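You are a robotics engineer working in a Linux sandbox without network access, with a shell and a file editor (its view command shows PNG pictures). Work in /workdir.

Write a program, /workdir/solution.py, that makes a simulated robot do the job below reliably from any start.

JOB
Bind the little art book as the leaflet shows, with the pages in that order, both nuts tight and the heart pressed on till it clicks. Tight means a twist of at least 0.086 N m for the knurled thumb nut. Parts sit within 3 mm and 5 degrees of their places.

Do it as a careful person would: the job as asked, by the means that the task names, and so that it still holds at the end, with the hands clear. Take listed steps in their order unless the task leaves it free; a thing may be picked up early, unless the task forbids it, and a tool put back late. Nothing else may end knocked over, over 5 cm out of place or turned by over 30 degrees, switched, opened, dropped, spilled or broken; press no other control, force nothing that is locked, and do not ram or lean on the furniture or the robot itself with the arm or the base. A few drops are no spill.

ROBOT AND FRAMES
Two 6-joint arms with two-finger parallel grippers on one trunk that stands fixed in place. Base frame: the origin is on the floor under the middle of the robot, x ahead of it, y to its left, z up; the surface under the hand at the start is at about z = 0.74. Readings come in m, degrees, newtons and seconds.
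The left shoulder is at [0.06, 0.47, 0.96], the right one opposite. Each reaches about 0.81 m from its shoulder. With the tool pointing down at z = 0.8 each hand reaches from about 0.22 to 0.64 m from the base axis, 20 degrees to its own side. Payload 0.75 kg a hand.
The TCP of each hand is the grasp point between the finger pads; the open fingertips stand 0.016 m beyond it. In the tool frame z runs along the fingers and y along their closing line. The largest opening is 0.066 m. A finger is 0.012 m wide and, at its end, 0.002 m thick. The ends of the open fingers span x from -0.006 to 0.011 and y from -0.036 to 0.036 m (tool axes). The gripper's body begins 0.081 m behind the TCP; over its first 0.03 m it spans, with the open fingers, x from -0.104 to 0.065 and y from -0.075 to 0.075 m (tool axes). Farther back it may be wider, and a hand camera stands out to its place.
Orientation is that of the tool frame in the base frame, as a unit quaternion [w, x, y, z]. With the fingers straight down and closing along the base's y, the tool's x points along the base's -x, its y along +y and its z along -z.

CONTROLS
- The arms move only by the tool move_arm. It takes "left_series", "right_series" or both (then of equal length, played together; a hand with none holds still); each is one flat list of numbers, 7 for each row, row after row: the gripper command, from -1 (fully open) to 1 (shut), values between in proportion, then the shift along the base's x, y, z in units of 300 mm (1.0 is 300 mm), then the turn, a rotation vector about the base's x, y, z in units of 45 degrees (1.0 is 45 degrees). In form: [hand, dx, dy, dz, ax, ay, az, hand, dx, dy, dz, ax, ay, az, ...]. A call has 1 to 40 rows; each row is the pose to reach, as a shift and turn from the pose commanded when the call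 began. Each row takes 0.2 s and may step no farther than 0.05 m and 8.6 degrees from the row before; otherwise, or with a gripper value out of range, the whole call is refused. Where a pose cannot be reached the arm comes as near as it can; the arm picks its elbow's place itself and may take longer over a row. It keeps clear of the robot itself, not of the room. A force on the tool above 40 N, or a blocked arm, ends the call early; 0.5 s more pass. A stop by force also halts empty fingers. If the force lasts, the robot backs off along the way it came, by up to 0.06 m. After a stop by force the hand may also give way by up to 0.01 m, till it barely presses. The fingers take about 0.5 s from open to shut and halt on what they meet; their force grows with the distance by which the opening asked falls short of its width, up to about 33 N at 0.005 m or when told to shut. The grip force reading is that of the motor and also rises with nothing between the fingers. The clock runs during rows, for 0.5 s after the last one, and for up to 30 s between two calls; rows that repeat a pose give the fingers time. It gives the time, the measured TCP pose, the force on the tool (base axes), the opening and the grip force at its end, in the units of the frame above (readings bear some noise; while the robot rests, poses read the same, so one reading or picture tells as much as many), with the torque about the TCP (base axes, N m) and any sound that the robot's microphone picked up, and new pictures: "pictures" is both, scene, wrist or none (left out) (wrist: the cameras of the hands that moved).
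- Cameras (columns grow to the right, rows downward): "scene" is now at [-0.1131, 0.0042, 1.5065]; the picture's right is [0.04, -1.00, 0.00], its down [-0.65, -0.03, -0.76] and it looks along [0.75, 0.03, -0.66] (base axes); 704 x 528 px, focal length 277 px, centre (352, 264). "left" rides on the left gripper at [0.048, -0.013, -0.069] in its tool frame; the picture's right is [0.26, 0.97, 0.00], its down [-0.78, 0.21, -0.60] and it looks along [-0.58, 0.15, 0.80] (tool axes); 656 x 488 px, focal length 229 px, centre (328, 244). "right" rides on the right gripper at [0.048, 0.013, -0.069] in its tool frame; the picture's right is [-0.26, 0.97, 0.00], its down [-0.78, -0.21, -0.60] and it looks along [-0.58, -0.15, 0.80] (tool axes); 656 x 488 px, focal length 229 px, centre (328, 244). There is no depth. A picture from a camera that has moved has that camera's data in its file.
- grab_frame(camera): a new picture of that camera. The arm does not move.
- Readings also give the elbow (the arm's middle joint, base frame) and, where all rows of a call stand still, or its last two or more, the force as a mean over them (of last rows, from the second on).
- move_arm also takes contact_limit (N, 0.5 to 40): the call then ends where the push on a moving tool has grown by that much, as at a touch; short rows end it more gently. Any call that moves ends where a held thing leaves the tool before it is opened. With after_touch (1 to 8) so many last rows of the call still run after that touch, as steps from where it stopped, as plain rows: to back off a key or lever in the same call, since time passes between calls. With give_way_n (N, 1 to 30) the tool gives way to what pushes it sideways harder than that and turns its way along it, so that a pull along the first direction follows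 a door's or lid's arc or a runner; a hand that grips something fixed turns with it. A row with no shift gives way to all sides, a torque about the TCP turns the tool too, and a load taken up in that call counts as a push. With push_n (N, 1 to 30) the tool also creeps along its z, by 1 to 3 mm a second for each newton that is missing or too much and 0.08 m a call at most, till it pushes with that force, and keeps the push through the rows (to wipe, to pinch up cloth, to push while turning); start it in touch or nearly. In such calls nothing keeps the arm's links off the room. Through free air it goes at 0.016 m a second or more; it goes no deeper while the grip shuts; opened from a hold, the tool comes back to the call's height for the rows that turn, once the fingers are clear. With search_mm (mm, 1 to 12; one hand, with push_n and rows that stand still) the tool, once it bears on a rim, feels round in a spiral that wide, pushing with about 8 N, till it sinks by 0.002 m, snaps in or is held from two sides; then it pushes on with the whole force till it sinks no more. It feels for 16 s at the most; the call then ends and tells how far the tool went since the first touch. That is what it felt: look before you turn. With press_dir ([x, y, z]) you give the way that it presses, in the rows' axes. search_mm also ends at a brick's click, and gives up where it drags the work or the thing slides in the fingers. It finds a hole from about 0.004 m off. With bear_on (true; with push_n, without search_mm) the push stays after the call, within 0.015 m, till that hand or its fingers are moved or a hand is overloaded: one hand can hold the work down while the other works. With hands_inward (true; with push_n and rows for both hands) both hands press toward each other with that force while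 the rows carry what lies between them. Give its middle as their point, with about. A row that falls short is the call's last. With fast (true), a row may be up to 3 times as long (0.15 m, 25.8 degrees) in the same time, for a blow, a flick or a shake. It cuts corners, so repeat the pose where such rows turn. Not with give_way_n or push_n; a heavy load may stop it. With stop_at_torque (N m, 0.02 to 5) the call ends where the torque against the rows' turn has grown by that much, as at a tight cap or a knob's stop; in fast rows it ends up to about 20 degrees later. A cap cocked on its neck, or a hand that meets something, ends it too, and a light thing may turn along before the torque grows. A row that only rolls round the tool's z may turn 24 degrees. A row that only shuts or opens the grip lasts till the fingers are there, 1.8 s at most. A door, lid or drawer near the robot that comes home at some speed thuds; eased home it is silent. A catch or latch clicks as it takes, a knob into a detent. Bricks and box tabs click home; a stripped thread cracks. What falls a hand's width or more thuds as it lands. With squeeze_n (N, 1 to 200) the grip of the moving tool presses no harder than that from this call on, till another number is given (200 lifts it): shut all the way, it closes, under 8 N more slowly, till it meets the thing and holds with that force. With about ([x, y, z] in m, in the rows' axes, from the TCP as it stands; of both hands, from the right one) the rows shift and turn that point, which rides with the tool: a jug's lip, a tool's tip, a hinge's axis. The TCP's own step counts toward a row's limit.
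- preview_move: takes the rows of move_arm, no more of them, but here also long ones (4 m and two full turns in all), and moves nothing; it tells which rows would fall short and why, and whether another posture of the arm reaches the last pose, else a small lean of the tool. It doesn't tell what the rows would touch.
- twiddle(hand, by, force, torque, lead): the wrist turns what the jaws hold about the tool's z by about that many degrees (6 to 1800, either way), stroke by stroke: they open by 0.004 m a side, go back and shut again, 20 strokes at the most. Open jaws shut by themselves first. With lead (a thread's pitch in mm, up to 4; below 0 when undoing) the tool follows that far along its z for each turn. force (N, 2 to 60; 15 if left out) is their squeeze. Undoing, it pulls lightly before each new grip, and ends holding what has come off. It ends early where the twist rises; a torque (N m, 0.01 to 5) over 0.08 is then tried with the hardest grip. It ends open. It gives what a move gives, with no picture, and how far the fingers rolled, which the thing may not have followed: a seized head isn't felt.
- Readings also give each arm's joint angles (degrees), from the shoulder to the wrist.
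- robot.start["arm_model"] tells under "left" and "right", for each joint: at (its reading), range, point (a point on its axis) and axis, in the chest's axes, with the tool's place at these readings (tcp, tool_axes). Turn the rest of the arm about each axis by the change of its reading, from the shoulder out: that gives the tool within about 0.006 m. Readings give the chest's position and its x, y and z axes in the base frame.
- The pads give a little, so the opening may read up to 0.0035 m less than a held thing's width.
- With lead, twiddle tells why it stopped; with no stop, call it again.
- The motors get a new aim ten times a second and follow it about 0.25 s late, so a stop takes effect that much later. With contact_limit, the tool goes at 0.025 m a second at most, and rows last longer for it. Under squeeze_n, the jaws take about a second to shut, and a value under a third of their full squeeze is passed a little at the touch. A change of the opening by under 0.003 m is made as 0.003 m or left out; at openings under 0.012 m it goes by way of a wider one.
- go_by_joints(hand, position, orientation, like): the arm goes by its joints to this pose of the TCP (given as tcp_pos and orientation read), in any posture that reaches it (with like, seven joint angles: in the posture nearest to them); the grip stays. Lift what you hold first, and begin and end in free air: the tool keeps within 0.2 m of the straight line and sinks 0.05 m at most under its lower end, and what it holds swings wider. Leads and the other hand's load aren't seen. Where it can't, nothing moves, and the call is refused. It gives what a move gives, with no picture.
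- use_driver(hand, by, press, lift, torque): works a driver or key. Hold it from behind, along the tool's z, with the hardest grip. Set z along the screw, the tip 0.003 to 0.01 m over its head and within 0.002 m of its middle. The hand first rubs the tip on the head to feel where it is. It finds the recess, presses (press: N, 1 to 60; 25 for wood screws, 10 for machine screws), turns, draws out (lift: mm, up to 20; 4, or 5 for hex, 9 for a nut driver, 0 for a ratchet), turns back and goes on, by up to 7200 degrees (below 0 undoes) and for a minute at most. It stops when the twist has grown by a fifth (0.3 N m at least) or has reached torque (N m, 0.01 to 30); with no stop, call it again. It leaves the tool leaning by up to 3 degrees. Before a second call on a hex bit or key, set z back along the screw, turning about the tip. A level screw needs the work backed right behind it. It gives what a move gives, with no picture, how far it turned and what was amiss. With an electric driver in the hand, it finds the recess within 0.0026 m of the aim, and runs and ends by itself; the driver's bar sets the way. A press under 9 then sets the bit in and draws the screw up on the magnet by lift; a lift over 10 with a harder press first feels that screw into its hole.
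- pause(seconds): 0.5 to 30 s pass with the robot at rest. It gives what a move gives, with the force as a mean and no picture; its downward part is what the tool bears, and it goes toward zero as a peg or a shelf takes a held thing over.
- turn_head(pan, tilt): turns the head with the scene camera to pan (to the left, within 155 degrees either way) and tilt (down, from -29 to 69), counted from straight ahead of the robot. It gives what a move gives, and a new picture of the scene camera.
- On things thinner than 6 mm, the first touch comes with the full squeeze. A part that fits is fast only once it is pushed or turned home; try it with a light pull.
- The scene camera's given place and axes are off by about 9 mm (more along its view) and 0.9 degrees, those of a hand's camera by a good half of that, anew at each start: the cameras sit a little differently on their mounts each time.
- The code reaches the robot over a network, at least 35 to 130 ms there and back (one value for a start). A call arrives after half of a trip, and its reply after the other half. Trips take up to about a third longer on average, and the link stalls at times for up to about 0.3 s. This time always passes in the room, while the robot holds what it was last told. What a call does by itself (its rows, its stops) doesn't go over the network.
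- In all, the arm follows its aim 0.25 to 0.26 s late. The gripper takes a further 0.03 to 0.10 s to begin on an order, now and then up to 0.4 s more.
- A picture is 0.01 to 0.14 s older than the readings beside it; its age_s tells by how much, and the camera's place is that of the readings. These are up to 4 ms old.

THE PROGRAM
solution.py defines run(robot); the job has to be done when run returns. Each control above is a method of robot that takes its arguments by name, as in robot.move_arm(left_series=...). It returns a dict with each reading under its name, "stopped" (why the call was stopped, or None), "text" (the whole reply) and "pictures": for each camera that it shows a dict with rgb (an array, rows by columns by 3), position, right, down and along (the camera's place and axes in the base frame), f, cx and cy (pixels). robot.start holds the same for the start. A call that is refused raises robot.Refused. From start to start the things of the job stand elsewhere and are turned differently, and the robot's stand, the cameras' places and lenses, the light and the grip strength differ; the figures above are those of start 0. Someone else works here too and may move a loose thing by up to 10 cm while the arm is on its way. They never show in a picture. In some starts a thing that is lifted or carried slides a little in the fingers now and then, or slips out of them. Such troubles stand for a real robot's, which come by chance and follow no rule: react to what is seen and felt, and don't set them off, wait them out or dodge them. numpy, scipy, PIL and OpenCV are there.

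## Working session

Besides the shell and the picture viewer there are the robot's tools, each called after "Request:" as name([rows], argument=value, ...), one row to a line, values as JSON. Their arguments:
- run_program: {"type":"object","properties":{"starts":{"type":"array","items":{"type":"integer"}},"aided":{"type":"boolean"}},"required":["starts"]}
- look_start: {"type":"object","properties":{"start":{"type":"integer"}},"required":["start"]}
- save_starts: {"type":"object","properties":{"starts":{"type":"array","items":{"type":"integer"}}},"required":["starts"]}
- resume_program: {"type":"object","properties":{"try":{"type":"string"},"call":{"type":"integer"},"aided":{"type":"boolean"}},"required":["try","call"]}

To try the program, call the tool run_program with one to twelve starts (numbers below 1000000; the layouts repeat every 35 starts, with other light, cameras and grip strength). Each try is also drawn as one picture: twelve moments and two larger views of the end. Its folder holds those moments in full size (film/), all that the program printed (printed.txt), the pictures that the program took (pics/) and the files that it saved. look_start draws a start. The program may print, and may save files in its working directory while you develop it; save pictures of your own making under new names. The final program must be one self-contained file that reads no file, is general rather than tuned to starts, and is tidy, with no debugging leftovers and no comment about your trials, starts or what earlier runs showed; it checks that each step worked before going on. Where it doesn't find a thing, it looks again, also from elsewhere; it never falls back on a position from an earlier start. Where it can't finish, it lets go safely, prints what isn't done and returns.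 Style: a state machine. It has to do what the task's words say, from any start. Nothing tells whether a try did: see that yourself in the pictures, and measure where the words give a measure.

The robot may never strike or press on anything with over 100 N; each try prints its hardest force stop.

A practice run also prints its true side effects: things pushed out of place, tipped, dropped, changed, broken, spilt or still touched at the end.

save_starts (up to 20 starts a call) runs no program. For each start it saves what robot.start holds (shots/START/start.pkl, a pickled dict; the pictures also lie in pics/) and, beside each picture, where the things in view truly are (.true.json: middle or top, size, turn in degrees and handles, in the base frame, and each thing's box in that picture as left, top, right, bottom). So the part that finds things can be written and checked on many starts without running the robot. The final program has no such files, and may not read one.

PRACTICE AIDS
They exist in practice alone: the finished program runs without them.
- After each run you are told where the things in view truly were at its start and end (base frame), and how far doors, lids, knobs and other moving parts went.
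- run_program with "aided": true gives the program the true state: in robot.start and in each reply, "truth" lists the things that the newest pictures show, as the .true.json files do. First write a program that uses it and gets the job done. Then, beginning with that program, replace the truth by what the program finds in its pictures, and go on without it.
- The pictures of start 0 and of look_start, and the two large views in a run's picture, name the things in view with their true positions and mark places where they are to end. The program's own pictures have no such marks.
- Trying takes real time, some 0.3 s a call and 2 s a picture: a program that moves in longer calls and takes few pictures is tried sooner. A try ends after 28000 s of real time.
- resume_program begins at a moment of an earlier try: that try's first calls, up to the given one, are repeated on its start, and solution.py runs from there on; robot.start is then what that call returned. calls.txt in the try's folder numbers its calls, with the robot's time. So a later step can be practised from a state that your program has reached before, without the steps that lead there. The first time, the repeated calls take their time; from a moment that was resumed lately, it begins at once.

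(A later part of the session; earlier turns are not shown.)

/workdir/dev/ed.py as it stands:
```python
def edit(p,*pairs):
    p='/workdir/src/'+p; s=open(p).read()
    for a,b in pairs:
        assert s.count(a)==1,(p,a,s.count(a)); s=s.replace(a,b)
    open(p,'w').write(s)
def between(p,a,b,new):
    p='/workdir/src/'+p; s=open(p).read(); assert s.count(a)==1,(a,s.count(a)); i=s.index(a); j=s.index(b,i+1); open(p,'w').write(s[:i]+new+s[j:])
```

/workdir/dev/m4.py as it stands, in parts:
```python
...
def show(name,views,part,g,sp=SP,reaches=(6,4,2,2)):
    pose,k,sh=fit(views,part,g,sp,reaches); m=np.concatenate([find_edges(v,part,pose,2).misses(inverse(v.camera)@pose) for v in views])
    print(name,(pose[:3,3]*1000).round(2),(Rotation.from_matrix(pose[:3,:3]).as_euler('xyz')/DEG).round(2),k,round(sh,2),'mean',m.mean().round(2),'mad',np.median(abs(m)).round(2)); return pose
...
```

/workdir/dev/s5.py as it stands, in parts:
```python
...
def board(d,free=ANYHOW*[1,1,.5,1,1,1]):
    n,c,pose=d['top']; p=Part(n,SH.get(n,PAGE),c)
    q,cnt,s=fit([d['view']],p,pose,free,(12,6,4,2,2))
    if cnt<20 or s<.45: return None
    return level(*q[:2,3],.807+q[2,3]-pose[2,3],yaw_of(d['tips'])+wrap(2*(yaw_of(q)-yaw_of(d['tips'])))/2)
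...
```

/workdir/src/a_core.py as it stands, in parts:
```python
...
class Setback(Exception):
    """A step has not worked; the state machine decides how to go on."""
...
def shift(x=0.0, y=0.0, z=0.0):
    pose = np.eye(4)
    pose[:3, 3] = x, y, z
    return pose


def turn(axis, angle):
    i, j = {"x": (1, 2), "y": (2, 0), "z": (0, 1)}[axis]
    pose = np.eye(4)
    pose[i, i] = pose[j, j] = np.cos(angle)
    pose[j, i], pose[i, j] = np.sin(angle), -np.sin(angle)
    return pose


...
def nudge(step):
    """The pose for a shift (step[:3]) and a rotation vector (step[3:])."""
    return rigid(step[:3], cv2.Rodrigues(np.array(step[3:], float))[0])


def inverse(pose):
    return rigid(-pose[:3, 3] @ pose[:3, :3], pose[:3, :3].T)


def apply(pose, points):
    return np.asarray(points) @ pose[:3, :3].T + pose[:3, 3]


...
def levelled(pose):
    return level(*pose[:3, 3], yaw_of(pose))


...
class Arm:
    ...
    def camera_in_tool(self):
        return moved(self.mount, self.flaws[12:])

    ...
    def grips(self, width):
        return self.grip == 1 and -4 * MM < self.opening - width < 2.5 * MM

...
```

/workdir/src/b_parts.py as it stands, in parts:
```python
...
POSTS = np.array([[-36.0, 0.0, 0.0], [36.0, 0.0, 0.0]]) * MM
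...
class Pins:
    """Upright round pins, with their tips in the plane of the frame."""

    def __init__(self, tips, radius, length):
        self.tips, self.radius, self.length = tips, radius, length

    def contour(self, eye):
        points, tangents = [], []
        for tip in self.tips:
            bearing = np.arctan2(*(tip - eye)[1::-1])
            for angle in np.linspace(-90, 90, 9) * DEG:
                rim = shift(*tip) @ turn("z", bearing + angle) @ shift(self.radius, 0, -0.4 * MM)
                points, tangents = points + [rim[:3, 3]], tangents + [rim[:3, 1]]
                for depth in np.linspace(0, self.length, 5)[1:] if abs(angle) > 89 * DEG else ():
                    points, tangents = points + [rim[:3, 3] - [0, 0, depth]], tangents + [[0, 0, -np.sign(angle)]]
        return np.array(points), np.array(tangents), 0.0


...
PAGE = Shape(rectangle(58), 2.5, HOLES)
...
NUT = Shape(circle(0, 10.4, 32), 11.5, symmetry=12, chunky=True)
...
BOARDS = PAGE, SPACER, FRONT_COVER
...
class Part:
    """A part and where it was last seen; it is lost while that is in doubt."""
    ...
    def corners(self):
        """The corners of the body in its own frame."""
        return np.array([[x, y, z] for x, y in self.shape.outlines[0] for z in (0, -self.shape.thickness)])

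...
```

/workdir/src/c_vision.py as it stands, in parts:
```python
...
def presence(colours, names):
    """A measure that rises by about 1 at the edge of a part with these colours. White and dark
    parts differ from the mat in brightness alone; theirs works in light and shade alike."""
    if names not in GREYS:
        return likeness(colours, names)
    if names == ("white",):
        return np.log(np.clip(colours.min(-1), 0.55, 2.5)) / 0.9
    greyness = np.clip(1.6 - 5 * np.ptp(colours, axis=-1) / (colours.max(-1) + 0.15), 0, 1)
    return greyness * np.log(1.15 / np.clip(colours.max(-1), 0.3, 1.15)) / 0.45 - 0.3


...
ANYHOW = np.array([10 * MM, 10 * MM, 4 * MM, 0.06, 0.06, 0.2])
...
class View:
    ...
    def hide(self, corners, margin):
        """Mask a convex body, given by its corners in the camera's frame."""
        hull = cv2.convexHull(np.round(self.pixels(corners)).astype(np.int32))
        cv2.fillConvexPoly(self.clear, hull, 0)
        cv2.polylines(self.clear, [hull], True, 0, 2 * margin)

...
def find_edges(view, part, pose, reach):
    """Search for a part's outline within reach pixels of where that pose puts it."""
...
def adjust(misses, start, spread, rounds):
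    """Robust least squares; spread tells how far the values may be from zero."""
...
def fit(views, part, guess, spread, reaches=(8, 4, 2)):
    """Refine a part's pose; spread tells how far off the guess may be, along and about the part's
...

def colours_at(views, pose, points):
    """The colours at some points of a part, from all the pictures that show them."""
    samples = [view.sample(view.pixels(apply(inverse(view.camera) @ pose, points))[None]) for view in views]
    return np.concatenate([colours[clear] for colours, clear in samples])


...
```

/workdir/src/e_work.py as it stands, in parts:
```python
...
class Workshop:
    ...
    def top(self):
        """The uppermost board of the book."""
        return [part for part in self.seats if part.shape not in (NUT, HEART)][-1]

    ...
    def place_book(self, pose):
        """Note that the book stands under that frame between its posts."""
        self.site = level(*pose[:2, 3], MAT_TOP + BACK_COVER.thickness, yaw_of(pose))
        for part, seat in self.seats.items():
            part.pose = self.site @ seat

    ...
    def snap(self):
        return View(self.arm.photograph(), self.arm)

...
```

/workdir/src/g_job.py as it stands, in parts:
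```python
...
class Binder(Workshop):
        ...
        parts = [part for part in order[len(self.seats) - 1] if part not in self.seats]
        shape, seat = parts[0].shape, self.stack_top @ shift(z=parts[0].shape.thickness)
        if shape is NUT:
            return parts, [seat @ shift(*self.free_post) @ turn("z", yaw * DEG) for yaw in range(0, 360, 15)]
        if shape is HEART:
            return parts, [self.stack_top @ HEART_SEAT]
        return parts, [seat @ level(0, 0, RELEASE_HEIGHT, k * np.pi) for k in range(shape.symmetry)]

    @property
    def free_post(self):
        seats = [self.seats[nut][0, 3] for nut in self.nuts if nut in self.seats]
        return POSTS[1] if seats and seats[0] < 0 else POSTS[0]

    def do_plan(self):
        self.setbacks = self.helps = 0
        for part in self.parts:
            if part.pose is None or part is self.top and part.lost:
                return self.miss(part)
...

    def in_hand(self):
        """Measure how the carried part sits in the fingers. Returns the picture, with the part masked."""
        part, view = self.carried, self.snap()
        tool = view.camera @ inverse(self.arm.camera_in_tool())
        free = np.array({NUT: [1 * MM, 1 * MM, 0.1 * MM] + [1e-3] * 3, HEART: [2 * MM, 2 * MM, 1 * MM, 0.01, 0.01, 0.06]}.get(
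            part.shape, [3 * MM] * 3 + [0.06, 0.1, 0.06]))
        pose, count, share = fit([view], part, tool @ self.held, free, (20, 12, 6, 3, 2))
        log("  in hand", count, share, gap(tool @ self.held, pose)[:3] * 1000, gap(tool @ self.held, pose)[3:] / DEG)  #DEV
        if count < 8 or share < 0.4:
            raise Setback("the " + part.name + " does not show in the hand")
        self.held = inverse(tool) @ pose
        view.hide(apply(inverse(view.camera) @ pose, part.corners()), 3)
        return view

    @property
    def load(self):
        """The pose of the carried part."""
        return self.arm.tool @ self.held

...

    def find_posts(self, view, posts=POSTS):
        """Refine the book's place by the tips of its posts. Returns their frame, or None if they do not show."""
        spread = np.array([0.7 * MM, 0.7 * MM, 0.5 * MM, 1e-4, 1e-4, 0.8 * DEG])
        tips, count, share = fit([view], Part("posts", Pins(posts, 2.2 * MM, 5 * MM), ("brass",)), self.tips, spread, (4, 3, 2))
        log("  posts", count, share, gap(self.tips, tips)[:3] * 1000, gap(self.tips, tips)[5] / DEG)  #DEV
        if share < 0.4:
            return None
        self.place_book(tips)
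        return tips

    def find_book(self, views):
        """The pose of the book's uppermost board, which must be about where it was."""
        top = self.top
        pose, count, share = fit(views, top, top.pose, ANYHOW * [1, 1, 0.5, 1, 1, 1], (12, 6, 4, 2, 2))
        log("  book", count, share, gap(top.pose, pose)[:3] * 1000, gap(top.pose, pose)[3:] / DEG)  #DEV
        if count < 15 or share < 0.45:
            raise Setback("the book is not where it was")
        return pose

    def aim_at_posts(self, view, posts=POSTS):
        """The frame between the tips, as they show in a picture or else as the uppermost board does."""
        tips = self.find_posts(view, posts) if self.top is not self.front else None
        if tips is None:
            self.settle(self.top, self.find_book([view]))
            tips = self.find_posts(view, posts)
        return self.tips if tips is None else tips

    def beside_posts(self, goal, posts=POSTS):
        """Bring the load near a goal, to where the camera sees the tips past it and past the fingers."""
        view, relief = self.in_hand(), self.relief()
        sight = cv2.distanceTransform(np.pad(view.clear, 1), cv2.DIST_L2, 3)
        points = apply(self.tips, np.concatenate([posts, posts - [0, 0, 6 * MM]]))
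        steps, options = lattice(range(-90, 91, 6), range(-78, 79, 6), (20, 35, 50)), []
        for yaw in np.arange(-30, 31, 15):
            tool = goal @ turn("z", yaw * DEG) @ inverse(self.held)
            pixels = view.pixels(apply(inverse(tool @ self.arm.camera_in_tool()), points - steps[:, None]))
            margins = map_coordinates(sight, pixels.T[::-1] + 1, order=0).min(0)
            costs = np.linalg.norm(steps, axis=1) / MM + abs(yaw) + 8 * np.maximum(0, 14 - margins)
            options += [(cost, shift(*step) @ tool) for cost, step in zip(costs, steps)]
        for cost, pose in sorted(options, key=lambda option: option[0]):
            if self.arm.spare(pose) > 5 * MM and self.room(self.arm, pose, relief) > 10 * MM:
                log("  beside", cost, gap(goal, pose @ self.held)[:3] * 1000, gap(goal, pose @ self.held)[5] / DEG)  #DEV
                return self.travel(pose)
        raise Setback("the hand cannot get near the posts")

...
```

```bash
cd /workdir; cat dev/drive.py dev/ed.py dev/build.py dev/events.py dev/show.sh dev/p1.py; ls dev; ls; cat solution.py | head -80
```

```text
"""dev only: runs the state machine with checkpoints, so that resume_program can go on from one."""
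import sys; sys.path.insert(0,'/workdir/dev')
import book, pickle, traceback, os, io, time
from book import *
from harness import Recorder, Player
SH={k:getattr(book,k) for k in('PAGE','SPACER','FRONT_COVER','BACK_COVER','NUT','HEART')}
class Pk(pickle.Pickler):
    def persistent_id(s,o):
        if isinstance(o,(Recorder,Player)): return 'robot'
        if isinstance(o,Shape): return [k for k,v in SH.items() if v is o][0]
        if isinstance(o,Relief): return ('relief',__import__('zlib').compress(o.heights.tobytes(),1))
        if isinstance(o,State): return ('state',o.name)
def loads(b,robot):
    class U(pickle.Unpickler):
        def persistent_load(s,k):
            if k=='robot': return robot
            if k[0]=='state': return State[k[1]]
            if k[0]=='relief':
                r=Relief(); r.heights=np.frombuffer(__import__('zlib').decompress(k[1]),np.float32).reshape(r.heights.shape).copy(); return r
            return SH[k]
    return U(io.BytesIO(b)).load()
def dumps(o):
    f=io.BytesIO(); Pk(f).dump(o); return f.getvalue()
def checkpoint(run,call,robot=None,state=None):
    return loads([b for n,s,b in pickle.load(open(f'/workdir/runs/{run}/ck.pkl','rb')) if n==call and state in(None,s)][-1],robot)
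def drive(robot,resume=None,stop=lambda job,state:False,after=None,before=None):
    robot=Recorder(robot); base=0; cks=[]; t0=time.time()
    if resume:
        base=resume[1]; job,state=checkpoint(*resume[:2],robot,*resume[2:])
        for k,v in Binder(robot).__dict__.items(): job.__dict__.setdefault(k,v)
    else: job,state=Binder(robot),State.SURVEY
    try:
        if before: state=before(job,state) or state
        while state is not State.DONE and not stop(job,state):
            state=job.step(state)
            n=base+len(robot.log)-1; cks.append((n,state.name,dumps((job,state)))); log('@',n,state.name,int(time.time()-t0))
        if after: after(job)
    except Exception:
        log(traceback.format_exc()); print(traceback.format_exc()[-300:])
    finally:
        open('base','w').write(str(base)); robot.save(); pickle.dump(cks,open('ck.pkl','wb'))
def edit(p,*pairs):
    p='/workdir/src/'+p; s=open(p).read()
    for a,b in pairs:
        assert s.count(a)==1,(p,a,s.count(a)); s=s.replace(a,b)
    open(p,'w').write(s)
def between(p,a,b,new):
    p='/workdir/src/'+p; s=open(p).read(); assert s.count(a)==1,(a,s.count(a)); i=s.index(a); j=s.index(b,i+1); open(p,'w').write(s[:i]+new+s[j:])
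import glob
open('/workdir/dev/book.py','w').write('\n\n'.join(open(f).read() for f in sorted(glob.glob('/workdir/src/*.py'))))
"""dev only: replays runs and stores the job at every call of some methods, with its pictures (as call numbers)."""
from v1 import *
import book,glob,zlib,drive
from harness import End
from drive import loads,dumps
book.log=lambda *a:None
METHODS=('find_posts','find_book','on_posts','measure_nut')
def pack(v): return (v.call,v.bearer.side,v.opening,zlib.compress(v.clear.tobytes(),1))
def extract(d):
    run=d.split('/')[-1]; cks=pickle.load(open(d+'/ck.pkl','rb')); P=Player(d); out=[]
    osnap=Binder.snap; ofit=book.fit
    def snap(s):
        v=osnap(s); v.call=P.i; return v
    cur={}
    def fit(views,part,guess,spread,reaches=(8,4,2)):
        r=ofit(views,part,guess,spread,reaches); who=sys._getframe(1).f_code.co_name
        if who=='<listcomp>': who=sys._getframe(2).f_code.co_name
        if who!='examine' and all(hasattr(v,'call') for v in views):
            out.append(dict(run=run,n=cur['n'],state=cur['s'],who=who,views=[pack(v) for v in views],guess=guess,result=r,name=part.name,
                            pins=getattr(part.shape,'tips',None),job=dumps(cur['job'])))
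        return r
    Binder.snap=snap; book.fit=fit
    for n,s,b in cks:
        if s in('THREAD','SEAT','SCREW','TIGHTEN','PRESS','CHECK','SET_DOWN'):
            P.i=n; job,st=loads(b,P); cur.update(n=n,s=s,job=job)
            try: job.step(st)
            except End: pass
    Binder.snap=osnap; book.fit=ofit
    pickle.dump(out,open(d+'/events.pkl','wb')); return out
_P={}
def events(pat,pick=lambda e:True):
    for f in sorted(glob.glob(f'/workdir/runs/{pat}/events.pkl')):
        d=os.path.dirname(f); P=Player(d)
        for e in pickle.load(open(f,'rb')):
            if pick(e):
                job=loads(e['job'],P); arms={a.side:a for a in job.arms}; V=[]
                for call,side,opening,clear in e['views']:
                    keep=arms[side].opening; arms[side].opening=opening; v=View(P.get(call)['pictures'][side],arms[side]); arms[side].opening=keep
                    v.clear=np.frombuffer(zlib.decompress(clear),np.uint8).reshape(v.clear.shape).copy(); v.call=call; V.append(v)
                e['P']=P; e['tag']=f"{e['run'].split('start')[1]}:{V[0].call}"
                yield e,job,V
if __name__=='__main__':
    for d in sorted(glob.glob(f'/workdir/runs/{sys.argv[1]}*'))[int(sys.argv[2])::2]: print(d,len(extract(d)),flush=True)
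#!/bin/bash
# show.sh run [extra pattern to drop]
grep -v "  home \|examine\|lifted\|seen\|sunk\|gripped${2:+\|$2}" /workdir/runs/$1*/notes.txt | cut -c1-${W:-150}
import sys; sys.path.insert(0,'/workdir/dev')
from book import *
import json,glob,pickle,time
class R: pass
def world(s,rng):
    r=R(); r.start=pickle.load(open(f'/workdir/shots/{s}/start.pkl','rb')); w=Binder(r)
    T={}
    for f in glob.glob(f'/workdir/shots/{s}/pics/*.true.json'):
        for t in json.load(open(f))['things']: T[(t['name'],tuple(t['centre']))]=t
    g=lambda n:[t for k,t in T.items() if k[0]==n]
    def P(t,sh,z): return level(*t['centre'][:2],z,t['yaw']*DEG)@shift(*-sh.middle)
    w.back.pose=P(g('back cover')[0],BACK_COVER,.752); w.front.pose=P(g('front cover')[0],FRONT_COVER,.757)
    F=level(*w.front.middle,yaw_of(w.front.pose)+np.pi/2)
    for p,(x,y) in zip(w.pages,((-100,350),(-200,495),(-100,0),(0,495),(-200,0),(-200,350),(-100,495))): p.pose=level(*apply(F,[x*MM,y*MM,0])[:2],.7555,yaw_of(w.front.pose))@shift(*-PAGE.middle)
    for k,p in enumerate(w.spacers): p.pose=level(*apply(F,[(-235+46*k)*MM,-.145,0])[:2],.757,yaw_of(w.front.pose)+np.pi)
    done=[]
    for p in (*w.nuts,w.heart):
        while True:
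            c=apply(F,[rng.uniform(-.25,.05),rng.uniform(.07,.28),0])
            if np.hypot(*(c-w.back.middle)[:2])>.09 and all(np.hypot(*(c-d)[:2])>.05 for d in done): break
        done.append(c); p.pose=level(*c[:2],MAT_TOP+p.shape.thickness,rng.uniform(-3.2,3.2))
    for p in w.parts: p.lost=False
    w.enter_mat(w.pages+w.spacers); return w
def d(m):
    t=m.part.pose@m.hold.tool; lean=-np.degrees(np.arcsin(t[2,0]))
    return f"{m.part.name[:2]}:{m.arm.side[0]}{-lean:.0f}{'(%.0f)'%(1000*m.arm.spare(m.target@m.hold.tool)) if m.way is Way.BIND and m.arm.spare(m.target@m.hold.tool)<.05 else ''}{'' if m.way is Way.BIND else '>' if m.way is Way.SET_DOWN else 'D%.0f/%.0f'%(1000*distance(m.part.pose,m.target),m.hold.opening*1000)}"
if __name__=='__main__':
  import book; book.log=lambda *a:None
  for s in map(int,sys.argv[1:]):
    t=time.time(); w=world(s%100,np.random.default_rng(s)); out=[]
    for k in range(40):
        if w.do_plan() is State.FINISH: break
        m=w.move; out.append(d(m)); p=m.part
        if m.way is not Way.BIND or p is w.back: p.pose=m.target
        elif p.shape in BOARDS: w.place_book(w.back.pose); w.bind(p,w.facing(m.target))
        else: w.bind(p,inverse(w.stack_top)@m.target)
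    print(s,(w.back.middle[:2]*1000).round(),' '.join(out),w.complaints,len(w.loose),f'{time.time()-t:.0f}s',flush=True)
__pycache__
a_.py
band.py
book.py
book_036.py
book_038.py
build.py
cal1.py
cal2.py
cal3.py
cal4.py
cols.py
cols2.py
drive.py
ed.py
events.py
fing.pkl
fing.py
fing2.py
fing3.py
fitm.py
fitm2.py
h1.py
h2.py
h3.py
h4.py
harness.py
jlog.py
k1.py
kin.py
lib0.py
m1.py
m10.py
m11.py
m2.py
m3.py
m4.py
m5.py
m6.py
m7.py
m8.py
m9.py
meas1.py
mont.py
n1.py
n2.py
n3.py
n4.py
n5.py
n6.py
n7.py
ortho0.py
p1.py
q1.py
q10.py
q2.py
q3.py
q4.py
q5.py
q6.py
q7.py
q8.py
q9.py
reach.py
s1.py
s10.py
s11.py
s12.py
s13.py
s14.py
s2.py
s3.py
s4.py
s5.py
s6.py
s7.py
s8.py
s9.py
show.sh
stand.py
t1.py
t2.py
trk.py
trk2.py
v1.py
vis0.py
dev
old
pics
runs
shots
solution.py
src
start0
import sys; sys.path.insert(0,'/workdir/dev')
from drive import *
import book
def before(job,state):
    orig=Binder.next_parts
    def nxt(s):
        parts,places=orig(s)
        if parts[0].shape is PAGE:
            seat=s.tips@shift(z=NUT.thickness-.005)
            return s.nuts,[seat@shift(*POSTS[0])@turn('z',y*DEG) for y in range(0,360,15)]
        return parts,places
    Binder.next_parts=nxt
def after(job):
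    arm,post=job.arm,POSTS[0]
    seat=shift(*post)@shift(z=NUT.thickness)
    over=inverse(job.tips)@arm.wound_back(job.tips@seat@inverse(job.held))@turn('z',25*DEG)@job.held
    def rel(goal): return (inverse(goal)@job.load)[:3,3]*1000
    trials=[('touch',0,5),('touch',0,0),('touch',1,0),('touch',-1,0),('touch',0,1),('touch',0,-1),('touch',0,-5),('touch',2,0),('touch',-2,0),('touch',0,2),('touch',0,-2),
            ('search',0,0),('search',2,0),('search',0,2.5),('search',-2,-1),('touch',0,5)]
    ax=(inverse(job.held)[:3,:3])
    for kind,dx,dy in trials:
        job.beside_posts(job.tips@over,post[None])
        tips=job.aim_at_posts(job.in_hand(),post[None])
        goal=tips@over@rigid([0,0,0],level(0,0,0,yaw_of(inverse(job.held)))[:3,:3])
        load=lambda:(inverse(goal)@job.load)[:3,3]*1000
        arm.home_in(shift(z=2*MM)@goal@shift(dx*MM,dy*MM)@inverse(goal)@tips@over,job.held,.6*MM,tries=3)
        a=load(); arm.sink(8*MM,1.5*MM); b=load(); f=arm.force.copy()
        if kind=='touch':
            arm.bear_down(6); c=load(); arm.wiggle(8*DEG); d=load()
            log('EXP',kind,dx,dy,a,b,f[2],c,arm.force[2],d,'toolz',arm.tool[2,3]*1000)
        else:
            arm.play([arm.aim]*3,push_n=8,search_mm=4) if False else None
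            r=job.robot.move_arm(**{arm.side+'_series':[1.,0,0,0,0,0,0]*3},push_n=8,search_mm=4); arm.note(r)
            log('EXP',kind,dx,dy,a,b,f[2],load(),arm.force,r['stopped'],[l for l in r['text'].split('\n') if not l.startswith(('left','right','chest','head'))])
            arm.take_aim()
        arm.rise(20*MM)
def run(robot): drive(robot,before=before,after=after,stop=lambda job,state:state is State.SCREW)
```

```bash
cd /workdir; for f in s12 s13 s14 q10; do echo "== $f"; cat dev/$f.py; done; cat dev/v1.py dev/harness.py; ls runs | tail -15; df -h . | tail -1
```

```text
== s12
from events import *
R=[]; ims=[]
for e,job,V in events('038*',lambda e:e['who']=='find_posts' and len(e['pins'])==2):
    v=V[0]; T=e['result'][0]; sh=[]
    for p in e['pins']:
        ed=find_edges(v,Part('p',Pins(p[None],2.2*MM,5*MM),('brass',)),T,2); sh.append(((abs(ed.misses(inverse(v.camera)@T))<2.5).sum(),ed.expected))
    bad=e['run'].endswith('start0') and e['n']>660
    R.append((e['tag'],e['state'],bad,sh,len(job.seats)))
    m=min(a/max(b,1) for a,b in sh)
    if (m<.3 and not bad) or (bad and len([i for i in ims])<8):
        for p,(a,b) in zip(e['pins'],sh):
            im=crop(v,apply(T,p)-[0,0,.004],.012,120); cv2.putText(im,f"{e['tag']}{e['state'][0]} {a}/{b}",(2,10),0,.35,(255,255,0)); ims.append(im)
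for st in('THREAD','SEAT'):
    for bad in(False,True):
        m=np.array([min(a/max(b,1) for a,b in r[3]) for r in R if r[1]==st and r[2]==bad]); ex=np.array([min(b for a,b in r[3]) for r in R if r[1]==st and r[2]==bad])
        print(st,bad,len(m),np.percentile(m,[0,5,10,25,50,90,100]),'expected',np.percentile(ex,[0,5,10,25,50]))
print(len(ims)); sheet(ims[:120],12)
== s13
from events import *
import book
op=book.presence
def mk(scale,n):
    def pres(colours,names):
        if names: return op(colours,names)
        l=np.log(np.maximum(colours,0)+.15)
        return np.tanh(np.linalg.norm(l-l[:,-n:].mean(1,keepdims=True),axis=-1)/scale)
    return pres
spread=np.array([0.7*MM,0.7*MM,0.5*MM,1e-4,1e-4,0.8*DEG])
EV=list((dict(e,P=None,job=None),len(job.seats),V[0]) for e,job,V in events('038*',lambda e:e['who']=='find_posts' and len(e['pins'])==2))
def per(v,T,pins,col,r):
    sh=[]
    for p in pins:
        ed=find_edges(v,Part('p',Pins(p[None],r,5*MM),col),T,2); sh.append((abs(ed.misses(inverse(v.camera)@T))<2.5).sum()/max(ed.expected,1))
    return min(sh)
for scale,n,r in((.5,5,2.2),(.8,5,2.2),(.5,5,2.4),(.8,8,2.4),(1.2,5,2.4)):
    book.presence=mk(scale,n); R=[]
    for e,k,v in EV:
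        bad=e['run'].endswith('start0') and e['n']>660
        T,c,s=fit([v],Part('p',Pins(e['pins'],r*MM,5*MM),()),e['guess'],spread,(4,3,2))
        off=e['guess']@shift(y=8*MM); To,_,_=fit([v],Part('p',Pins(e['pins'],r*MM,5*MM),()),off,spread,(4,3,2))
        d=(apply(T,e['pins'])-apply(e['result'][0],e['pins']))*1000
        R.append((e['state']=='THREAD',bad,per(v,T,e['pins'],(),r*MM),per(v,e['result'][0],e['pins'],('brass',),2.2*MM),np.hypot(d[:,0],d[:,1]).max(),d[0,2],per(v,To,e['pins'][:1],(),r*MM)))
    R=np.array(R,float); print(scale,n,r)
    for st in(1,0):
        g=(R[:,0]==st)&(R[:,1]==0); b=(R[:,0]==st)&(R[:,1]==1); o=g&(R[:,3]>.6)
        print('  ',st,'good',np.percentile(R[g,2],[0,2,5,10,25,50]),'bad',np.sort(R[b,2])[-4:],'off',np.percentile(R[g,6],[50,75,90,97]),'diff',np.percentile(R[o,4],[50,90,100]),R[o,5].mean().round(2))
== s14
from events import *
import book
R={}; ims=[]
for k,(e,job,V) in enumerate(events('038*',lambda e:e['name']=='front cover' and e['who']in('find_book','in_hand') and e['result'][2]>.45)):
    sp=ANYHOW*[1,1,.5,1,1,1]; row=[]
    tr=[t for t in e['P'].log[V[0].call][2]['truth'] if 'front' in t['name']][0]
    for ch in(False,True):
        FRONT_COVER.chunky=ch
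        p,c,s=fit(V,job.front,e['guess'],sp,(12,6,4,2,2)); r=Rotation.from_matrix(inverse(levelled(p))[:3,:3]@p[:3,:3]).as_rotvec()/DEG
        row+=[s,(p[2,3]-e['guess'][2,3])*1e3,r[0],r[1],*(apply(p,FRONT_COVER.middle)[:2]-tr['centre'][:2])*1e3]
        if k%25==0 and e['who']!='in_hand': ims.append(crop(V[0],apply(p,FRONT_COVER.middle),.075,360,[apply(p,FRONT_COVER.contour(apply(inverse(p),V[0].camera[:3,3]))[0])]))
    R.setdefault((e['state'],e['who'],e['tag'].split(':')[0] if e['state']=='TIGHTEN' else ''),[]).append(row)
for k,A in R.items():
    A=np.array(A); print(k,len(A),A[:,:6].mean(0),A[:,4:6].std(0),'|',A[:,6:].mean(0),A[:,10:].std(0))
sheet(ims,4)
== q10
from v1 import *
import book,glob; book.log=lambda *a:None
from drive import loads
ims=[]; seen=set()
for d in sorted(glob.glob('/workdir/runs/038*'))+sorted(glob.glob('/workdir/runs/036*')):
    s=d.split('start')[1]
    if s in seen: continue
    seen.add(s); cks=pickle.load(open(d+'/ck.pkl','rb')); P=Player(d); P.base=0
    try: job,st=loads(cks[0][2],P)
    except Exception as e: print(s,e); continue
    for a in job.arms: a.__dict__.setdefault('bias',np.zeros(3))
    V=list(views(job,P,0,cks[0][0]).values())
    tr=[t for t in P.log[0][2].get('truth',[]) if 'board' in t['name']]
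    print(s,'mat',job.mat[:2,3]*1000,round(yaw_of(job.mat)/DEG),job.mat_size*1000,[(p.name[0],p.middle.round(3)[:2]*1000,apply(inverse(job.mat),p.middle)[:2].round(3)*1000,round(np.degrees(np.arccos(p.pose[2,2])))) for p in(*job.nuts,job.heart) if p.pose is not None])
    pl=Plan(V,(.12,-.32),(.8,.62),MAT_TOP,.002); im=np.clip(pl.colours*110,0,255).astype(np.uint8)
    c=apply(job.mat,lattice((-1,1),(-1,1),[0])[[0,1,3,2]]*np.r_[job.mat_size,0]/2/MM)[:,:2]
    cv2.polylines(im,[np.round((c-pl.low)/.002).astype(np.int32)],True,(0,255,255)); im=np.ascontiguousarray(im.transpose(1,0,2)[::-1,::-1]); cv2.putText(im,s,(5,20),0,.7,(255,255,0),2); ims.append(im)
sheet(ims[:12],3)
from m1 import *
from drive import checkpoint
import book; book.log=lambda *a: print(*[np.round(x, 2) if isinstance(x, (np.ndarray, float, np.floating)) else x for x in a])
def at(run,call,state=None):
    """job at a checkpoint with a Player that goes on from there"""
    import glob; run=glob.glob(f'/workdir/runs/{run}*')[0].split('/')[-1]
    P=Player(f'/workdir/runs/{run}'); cks=pickle.load(open(f'/workdir/runs/{run}/ck.pkl','rb')); base=cks[-1][0]-len(P.log)+1
    base=int(open(f'/workdir/runs/{run}/base').read()) if os.path.exists(f'/workdir/runs/{run}/base') else 0
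    P.i=call-base; P.base=base; job,st=checkpoint(run,call,P,state); return job,st,P
def views(job,P,a,b):
    arms={x.side:x for x in job.arms}; V={}
    for i,(n,kw,r) in enumerate(P.log):
        if 'left_grip_width' in r and i+P.base<=b:
            for x in job.arms: x.opening=r[x.side+'_grip_width']
        if a<=i+P.base<=b and n=='grab_frame' and kw['camera']!='scene': V[i+P.base]=View(P.get(i)['pictures'][kw['camera']],arms[kw['camera']])
    return V
def truth(P,i,*names): return [t for t in P.log[i-P.base][2].get('truth',[]) if any(n in t['name'] for n in names)]
import os
"""dev only: records what the robot replies, and plays it back offline."""
import pickle, numpy as np, cv2, os, sys, time, traceback
def strip(r):
    r=dict(r)
    if r.get('pictures'): r['pictures']={k:{a:b for a,b in p.items() if a!='rgb'} for k,p in r['pictures'].items()}
    return r
class Recorder:
    def __init__(s,robot):
        s._r=robot; s.start=robot.start; s.Refused=robot.Refused; s.log=[('start',{},strip(robot.start))]
    def __getattr__(s,name):
        f=getattr(s._r,name)
        def call(**kw):
            try: r=f(**kw)
            except s.Refused as e:
                s.log.append((name,kw,{'refused':str(e)})); raise
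            s.log.append((name,kw,strip(r))); return r
        return call
    def save(s): pickle.dump(s.log,open('rec.pkl','wb'))
class End(BaseException): pass
class Player:
    class Refused(Exception): pass
    def __init__(s,d,upto=None,then=None):
        s.d=d; s.log=pickle.load(open(d+'/rec.pkl','rb')); s.i=0; s.index(); s.start=s.get(0); s.upto=upto or len(s.log)-1; s.then=then
        if then: s.Refused=then.Refused
    def index(s):
        import glob
        s.files={}
        for cam in('left','right','scene'):
            fs=sorted(glob.glob(f'{s.d}/pics/*_{cam}.png'),key=lambda f:int(os.path.basename(f).split('_')[0]))
            ids=[i for i,(n,kw,r) in enumerate(s.log) if cam in (r.get('pictures') or {})]
            if len(fs)!=len(ids): print('picture count differs',cam,len(fs),len(ids))
            s.files.update({(i,cam):f for i,f in zip(ids,fs)})
    def get(s,i):
        r=dict(s.log[i][2])
        if r.get('pictures'): r['pictures']={k:dict(p,rgb=cv2.imread(s.files[i,k])[...,::-1].copy()) for k,p in r['pictures'].items()}
        return r
    def __getattr__(s,name):
        def call(**kw):
            s.i+=1
            if s.i>s.upto:
                if s.then: return getattr(s.then,name)(**kw)
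                raise End()
            if s.log[s.i][0]!=name: print('replay differs at',s.i,name,s.log[s.i][0]); raise End()
            if 'refused' in s.log[s.i][2]: raise s.Refused(s.log[s.i][2]['refused'])
            return s.get(s.i)
        return call
037_start4
037_start7
038_start0
038_start10
038_start12
038_start14
038_start15
038_start16
038_start19
038_start3
038_start7
038_start9
039_start14
039_start19
039_start7
/dev/vda        252G  4.8G   77G   6% /
```

```bash
cd /workdir; grep -h "STOPPED" runs/038*/notes.txt | cut -c1-90 | sed 's/[0-9.]\+/N/g' | sort | uniq -c; grep -h -B3 "firm before" runs/038_start14/notes.txt | head -12 | cut -c1-200; cat > /tmp/e1.py <<'EOF'
from ed import *
edit('c_vision.py',
('''    """A measure that rises by about 1 at the edge of a part with these colours. White and dark
    parts differ from the mat in brightness alone; theirs works in light and shade alike."""
''','''    """A measure that rises by about 1 at the edge of a part with these colours. White and dark
    parts differ from the mat in brightness alone; theirs works in light and shade alike. A shiny
    part has no colour of its own: it differs from what lies at the outer end of each row."""
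    if not names:
        shades = np.log(np.maximum(colours, 0) + 0.15)
        return np.tanh(np.linalg.norm(shades - shades[:, -8:].mean(1, keepdims=True), axis=-1) / 0.8)
'''))
between('c_vision.py','def fit(views','def colours_at','''def fit(views, part, guess, spread, reaches=(8, 4, 2), axes=np.eye(4)):
    """Refine a part's pose; spread tells how far off the guess may be, along and about some axes on
    the part. Also gives the number of edge points that agree, and their share of those in sight."""
    cameras, step, back = [inverse(view.camera) for view in views], np.zeros(6), inverse(axes)

    def placed(trial):
        return guess @ axes @ nudge(trial) @ back

    for reach in reaches:
        found = [find_edges(view, part, placed(step), reach) for view in views]

        def misses(trial):
            pose = placed(trial)
            return np.concatenate([edges.misses(camera @ pose) for edges, camera in zip(found, cameras)])

        step = adjust(misses, step, spread, rounds=2)
    agreeing = np.sum(abs(misses(step)) < 2.5)
    return placed(step), agreeing, agreeing / max(1, sum(edges.expected for edges in found))


''')
between('g_job.py','    def in_hand(self):','    @property\n    def load','''    def in_hand(self):
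        """Measure how the carried part sits in the fingers. The pads centre it between them, so it
        can only slide and swivel in their plane. Returns the picture, with the part masked."""
        part, hold, view = self.carried, self.move.hold, self.snap()
        tool = view.camera @ inverse(self.arm.camera_in_tool())
        play = np.multiply(PLAY.get(part.shape, PLAY[PAGE]), [MM] * 3 + [DEG] * 3)
        free = play > [0.3 * MM] * 3 + [1 * DEG] * 3
        held = nudge(gap(np.eye(4), self.held @ hold.tool) * free) @ inverse(hold.tool)
        pose, count, share = fit([view], part, tool @ held, play, (20, 12, 6, 3, 2), axes=inverse(held))
        log("  in hand", count, share, gap(np.eye(4), inverse(tool) @ pose @ hold.tool) / ([MM] * 3 + [DEG] * 3))  #DEV
        seen = count >= 8 and share > (0.25 if part.shape in BOARDS else 0.4)
        if not self.arm.grips(hold.width) or not seen and part.shape is not NUT:
            raise Setback("the " + part.name + " does not show in the hand")
        self.held = inverse(tool) @ pose if seen else held
        view.hide(apply(inverse(view.camera) @ tool @ self.held, part.corners()), 3)
        return view

''')
between('g_job.py','    def find_posts(self','    def beside_posts','''    def find_posts(self, view, posts=POSTS):
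        """Refine the book's place by the tips of its posts. Returns their frame, or None if one does not show."""
        spread = np.array([0.7 * MM, 0.7 * MM, 0.5 * MM, 1e-4, 1e-4, 0.8 * DEG])
        tips, _, _ = fit([view], Part("posts", Pins(posts), ()), self.tips, spread, (4, 3, 2))
        shares = [fit([view], Part("post", Pins([post]), ()), tips, spread / 100, (2,))[2] for post in posts]
        log("  posts", np.array(shares), gap(self.tips, tips)[:3] * 1000, gap(self.tips, tips)[5] / DEG)  #DEV
        if min(shares) < 0.35:
            return None
        self.place_book(tips)
        return tips

    def top_guesses(self):
        """Where the book's uppermost board may be: where it was, or turned about one of the posts."""
        angles, posts = np.array([12, -12, 24, -24, 36, -36]) * DEG, apply(self.back.pose, POSTS)
        return [self.top.pose] + [shift(*post) @ turn("z", angle) @ shift(*-post) @ self.top.pose
                                  for angle in angles for post in posts]

    def find_book(self, views):
        """Refine the book's place by its uppermost board."""
        fits = []
        for guess in self.top_guesses():
            fits.append(fit(views, self.top, guess, ANYHOW * [1, 1, 0.5, 1, 1, 1], (12, 6, 4, 2, 2)))
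            if fits[-1][2] > 0.65:
                break
        pose, count, share = max(fits, key=lambda found: found[1])
        log("  book", len(fits), count, share, gap(self.top.pose, pose)[:3] * 1000, gap(self.top.pose, pose)[3:] / DEG)  #DEV
        if count < 15 or share < 0.45:
            raise Setback("the book is not where it was")
        self.place_book(levelled(pose) @ inverse(self.seats[self.top]))

    def aim_at_posts(self, view, posts=POSTS):
        """The frame between the tips, as they show in a picture or else as the uppermost board does."""
        undisturbed = self.top is not self.front and not self.setbacks
        tips = self.find_posts(view, posts) if undisturbed else None
        if tips is None:
            self.find_book([view])
            tips = self.find_posts(view, posts)
        return self.tips if tips is None else tips

''')
edit('b_parts.py',
('''    """Upright round pins, with their tips in the plane of the frame."""

    def __init__(self, tips, radius, length):
        self.tips, self.radius, self.length = tips, radius, length
''','''    """The upper ends of posts, with their tips in the plane of the frame."""

    radius, length = 2.4 * MM, 5 * MM

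    def __init__(self, tips):
        self.tips = tips
'''))
EOF
PYTHONPATH=$PYTHONPATH:dev python3 /tmp/e1.py; grep -n "find_book" src/*.py; grep -n "def settle" -A10 src/e_work.py | head -14
```

```text
     15    STOPPED stopped in row N (left hand): the torque grew by the amount asked; the command
     45    STOPPED stopped in row N (left hand): the torque grew by the amount asked; the commande
      6    STOPPED stopped in row N (right hand): the torque grew by the amount asked; the comman
     11    STOPPED stopped in row N (right hand): the torque grew by the amount asked; the command
      home 0.25 [-0.54 -0.4  -2.15]
      home 0.25 [-0.06 -0.37 -0.03]
    homed left 3.0 [-0.06 -0.37 -0.03] [ 0.37  0.19 -0.09]
  firm before left 316 tw 0.02 [ 1.7 -1.3 14.3] 20.0 25.8 [340.59  55.42 817.61] [-95.0]
--
      home 0.25 [-0.08 -0.07 -1.81]
      home 0.25 [-0.11  0.07  0.08]
    homed left 3.0 [-0.11  0.07  0.08] [ 0.07  0.11 -0.57]
  firm before left 317 tw 0.02 [-0.2 -0.9 12.8] 20.0 26.1 [339.78  56.02 817.51] [-95.0]
   STOPPED stopped in row 33 (left hand): the torque grew by the amount asked; the commanded pose is now the measured one []
  firm stop left 105 tw -0.13 [ 1.2 -0.7  2.8] 19.7 26.1 [339.08  56.69 815.51] [-96.0]
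  firm before left 105 tw -0.02 [ 1.8 -1.8 13.8] 19.7 25.3 [339.18  56.9  815.5 ] [-96.0]
src/g_job.py:292:    def find_book(self, views):
src/g_job.py:310:            self.find_book([view])
src/g_job.py:443:        self.settle(self.front, self.find_book(views))
src/g_job.py:528:        self.settle(self.front, self.find_book([self.in_hand()]))
src/g_job.py:542:        self.settle(self.front, self.find_book(views))
60:    def settle(self, part, pose):
61-        """Note where a part has been seen. The tilt of a small one hardly shows, but on bare mat it has none."""
62-        part.pose, part.lost = pose, False
63-        if part in self.seats and part is not self.back:
64-            self.place_book(levelled(pose) @ inverse(self.seats[part]))
65-        elif part.shape in (NUT, HEART) and self.on_bare_mat(part):
66-            half = shift(z=part.shape.thickness / 2)
67-            part.pose = levelled(pose @ inverse(half)) @ half
68-
69-    def on_bare_mat(self, part):
70-        points = apply(levelled(part.pose), part.underside())
```

```bash
cd /workdir; grep -h "firm free\|firm stop" runs/038*/notes.txt | awk '{print $2,$3,$4,$6}' | sort | awk '{k=$1" "$2; a[k]=a[k]" "$3":"$4} END{for(k in a) print k, a[k]}' | cut -c1-900; grep -n "twist" old/*.py dev/book_036.py dev/n*.py | head -20
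```

```text
free right  238:0.0 291:0.03
free left  1:0.17 1:0.18 1:0.2 1:0.3 106:0.05 272:0.14 279:0.08 291:0.22
stop right  133:-0.14 136:-0.04 142:-0.17 255:-0.11 257:-0.11 258:-0.14 261:-0.11 311:-0.1 312:-0.07 57:-0.09 60:-0.12 64:-0.08 89:-0.07 94:-0.13 97:-0.08
stop left  101:-0.09 105:-0.13 125:-0.13 150:-0.14 150:-0.17 152:-0.16 153:-0.07 156:-0.08 158:-0.18 163:-0.02 168:-0.09 169:-0.05 17:-0.17 171:-0.14 174:-0.11 174:-0.15 179:-0.0 183:-0.1 185:-0.07 20:-0.09 243:-0.15 248:-0.16 251:-0.14 254:-0.16 257:-0.13 259:-0.16 26:-0.15 270:-0.1 273:-0.05 277:-0.1 282:-0.16 283:-0.16 285:-0.08 289:-0.13 289:-0.18 290:-0.14 291:-0.1 292:-0.1 292:-0.17 295:-0.15 298:-0.2 301:-0.12 302:-0.05 303:-0.12 304:-0.12 307:-0.14 310:-0.06 310:-0.1 310:-0.14 311:-0.12 312:-0.07 313:-0.06 313:-0.09 313:-0.11 99:-0.11
dev/book_036.py:387:    def twist(self):
dev/book_036.py:1929:        it has stopped the wrist with the full twist three times running."""
dev/book_036.py:1948:        tw = arm.twist  #DEVgrep: old/*.py: No such file or directory
```

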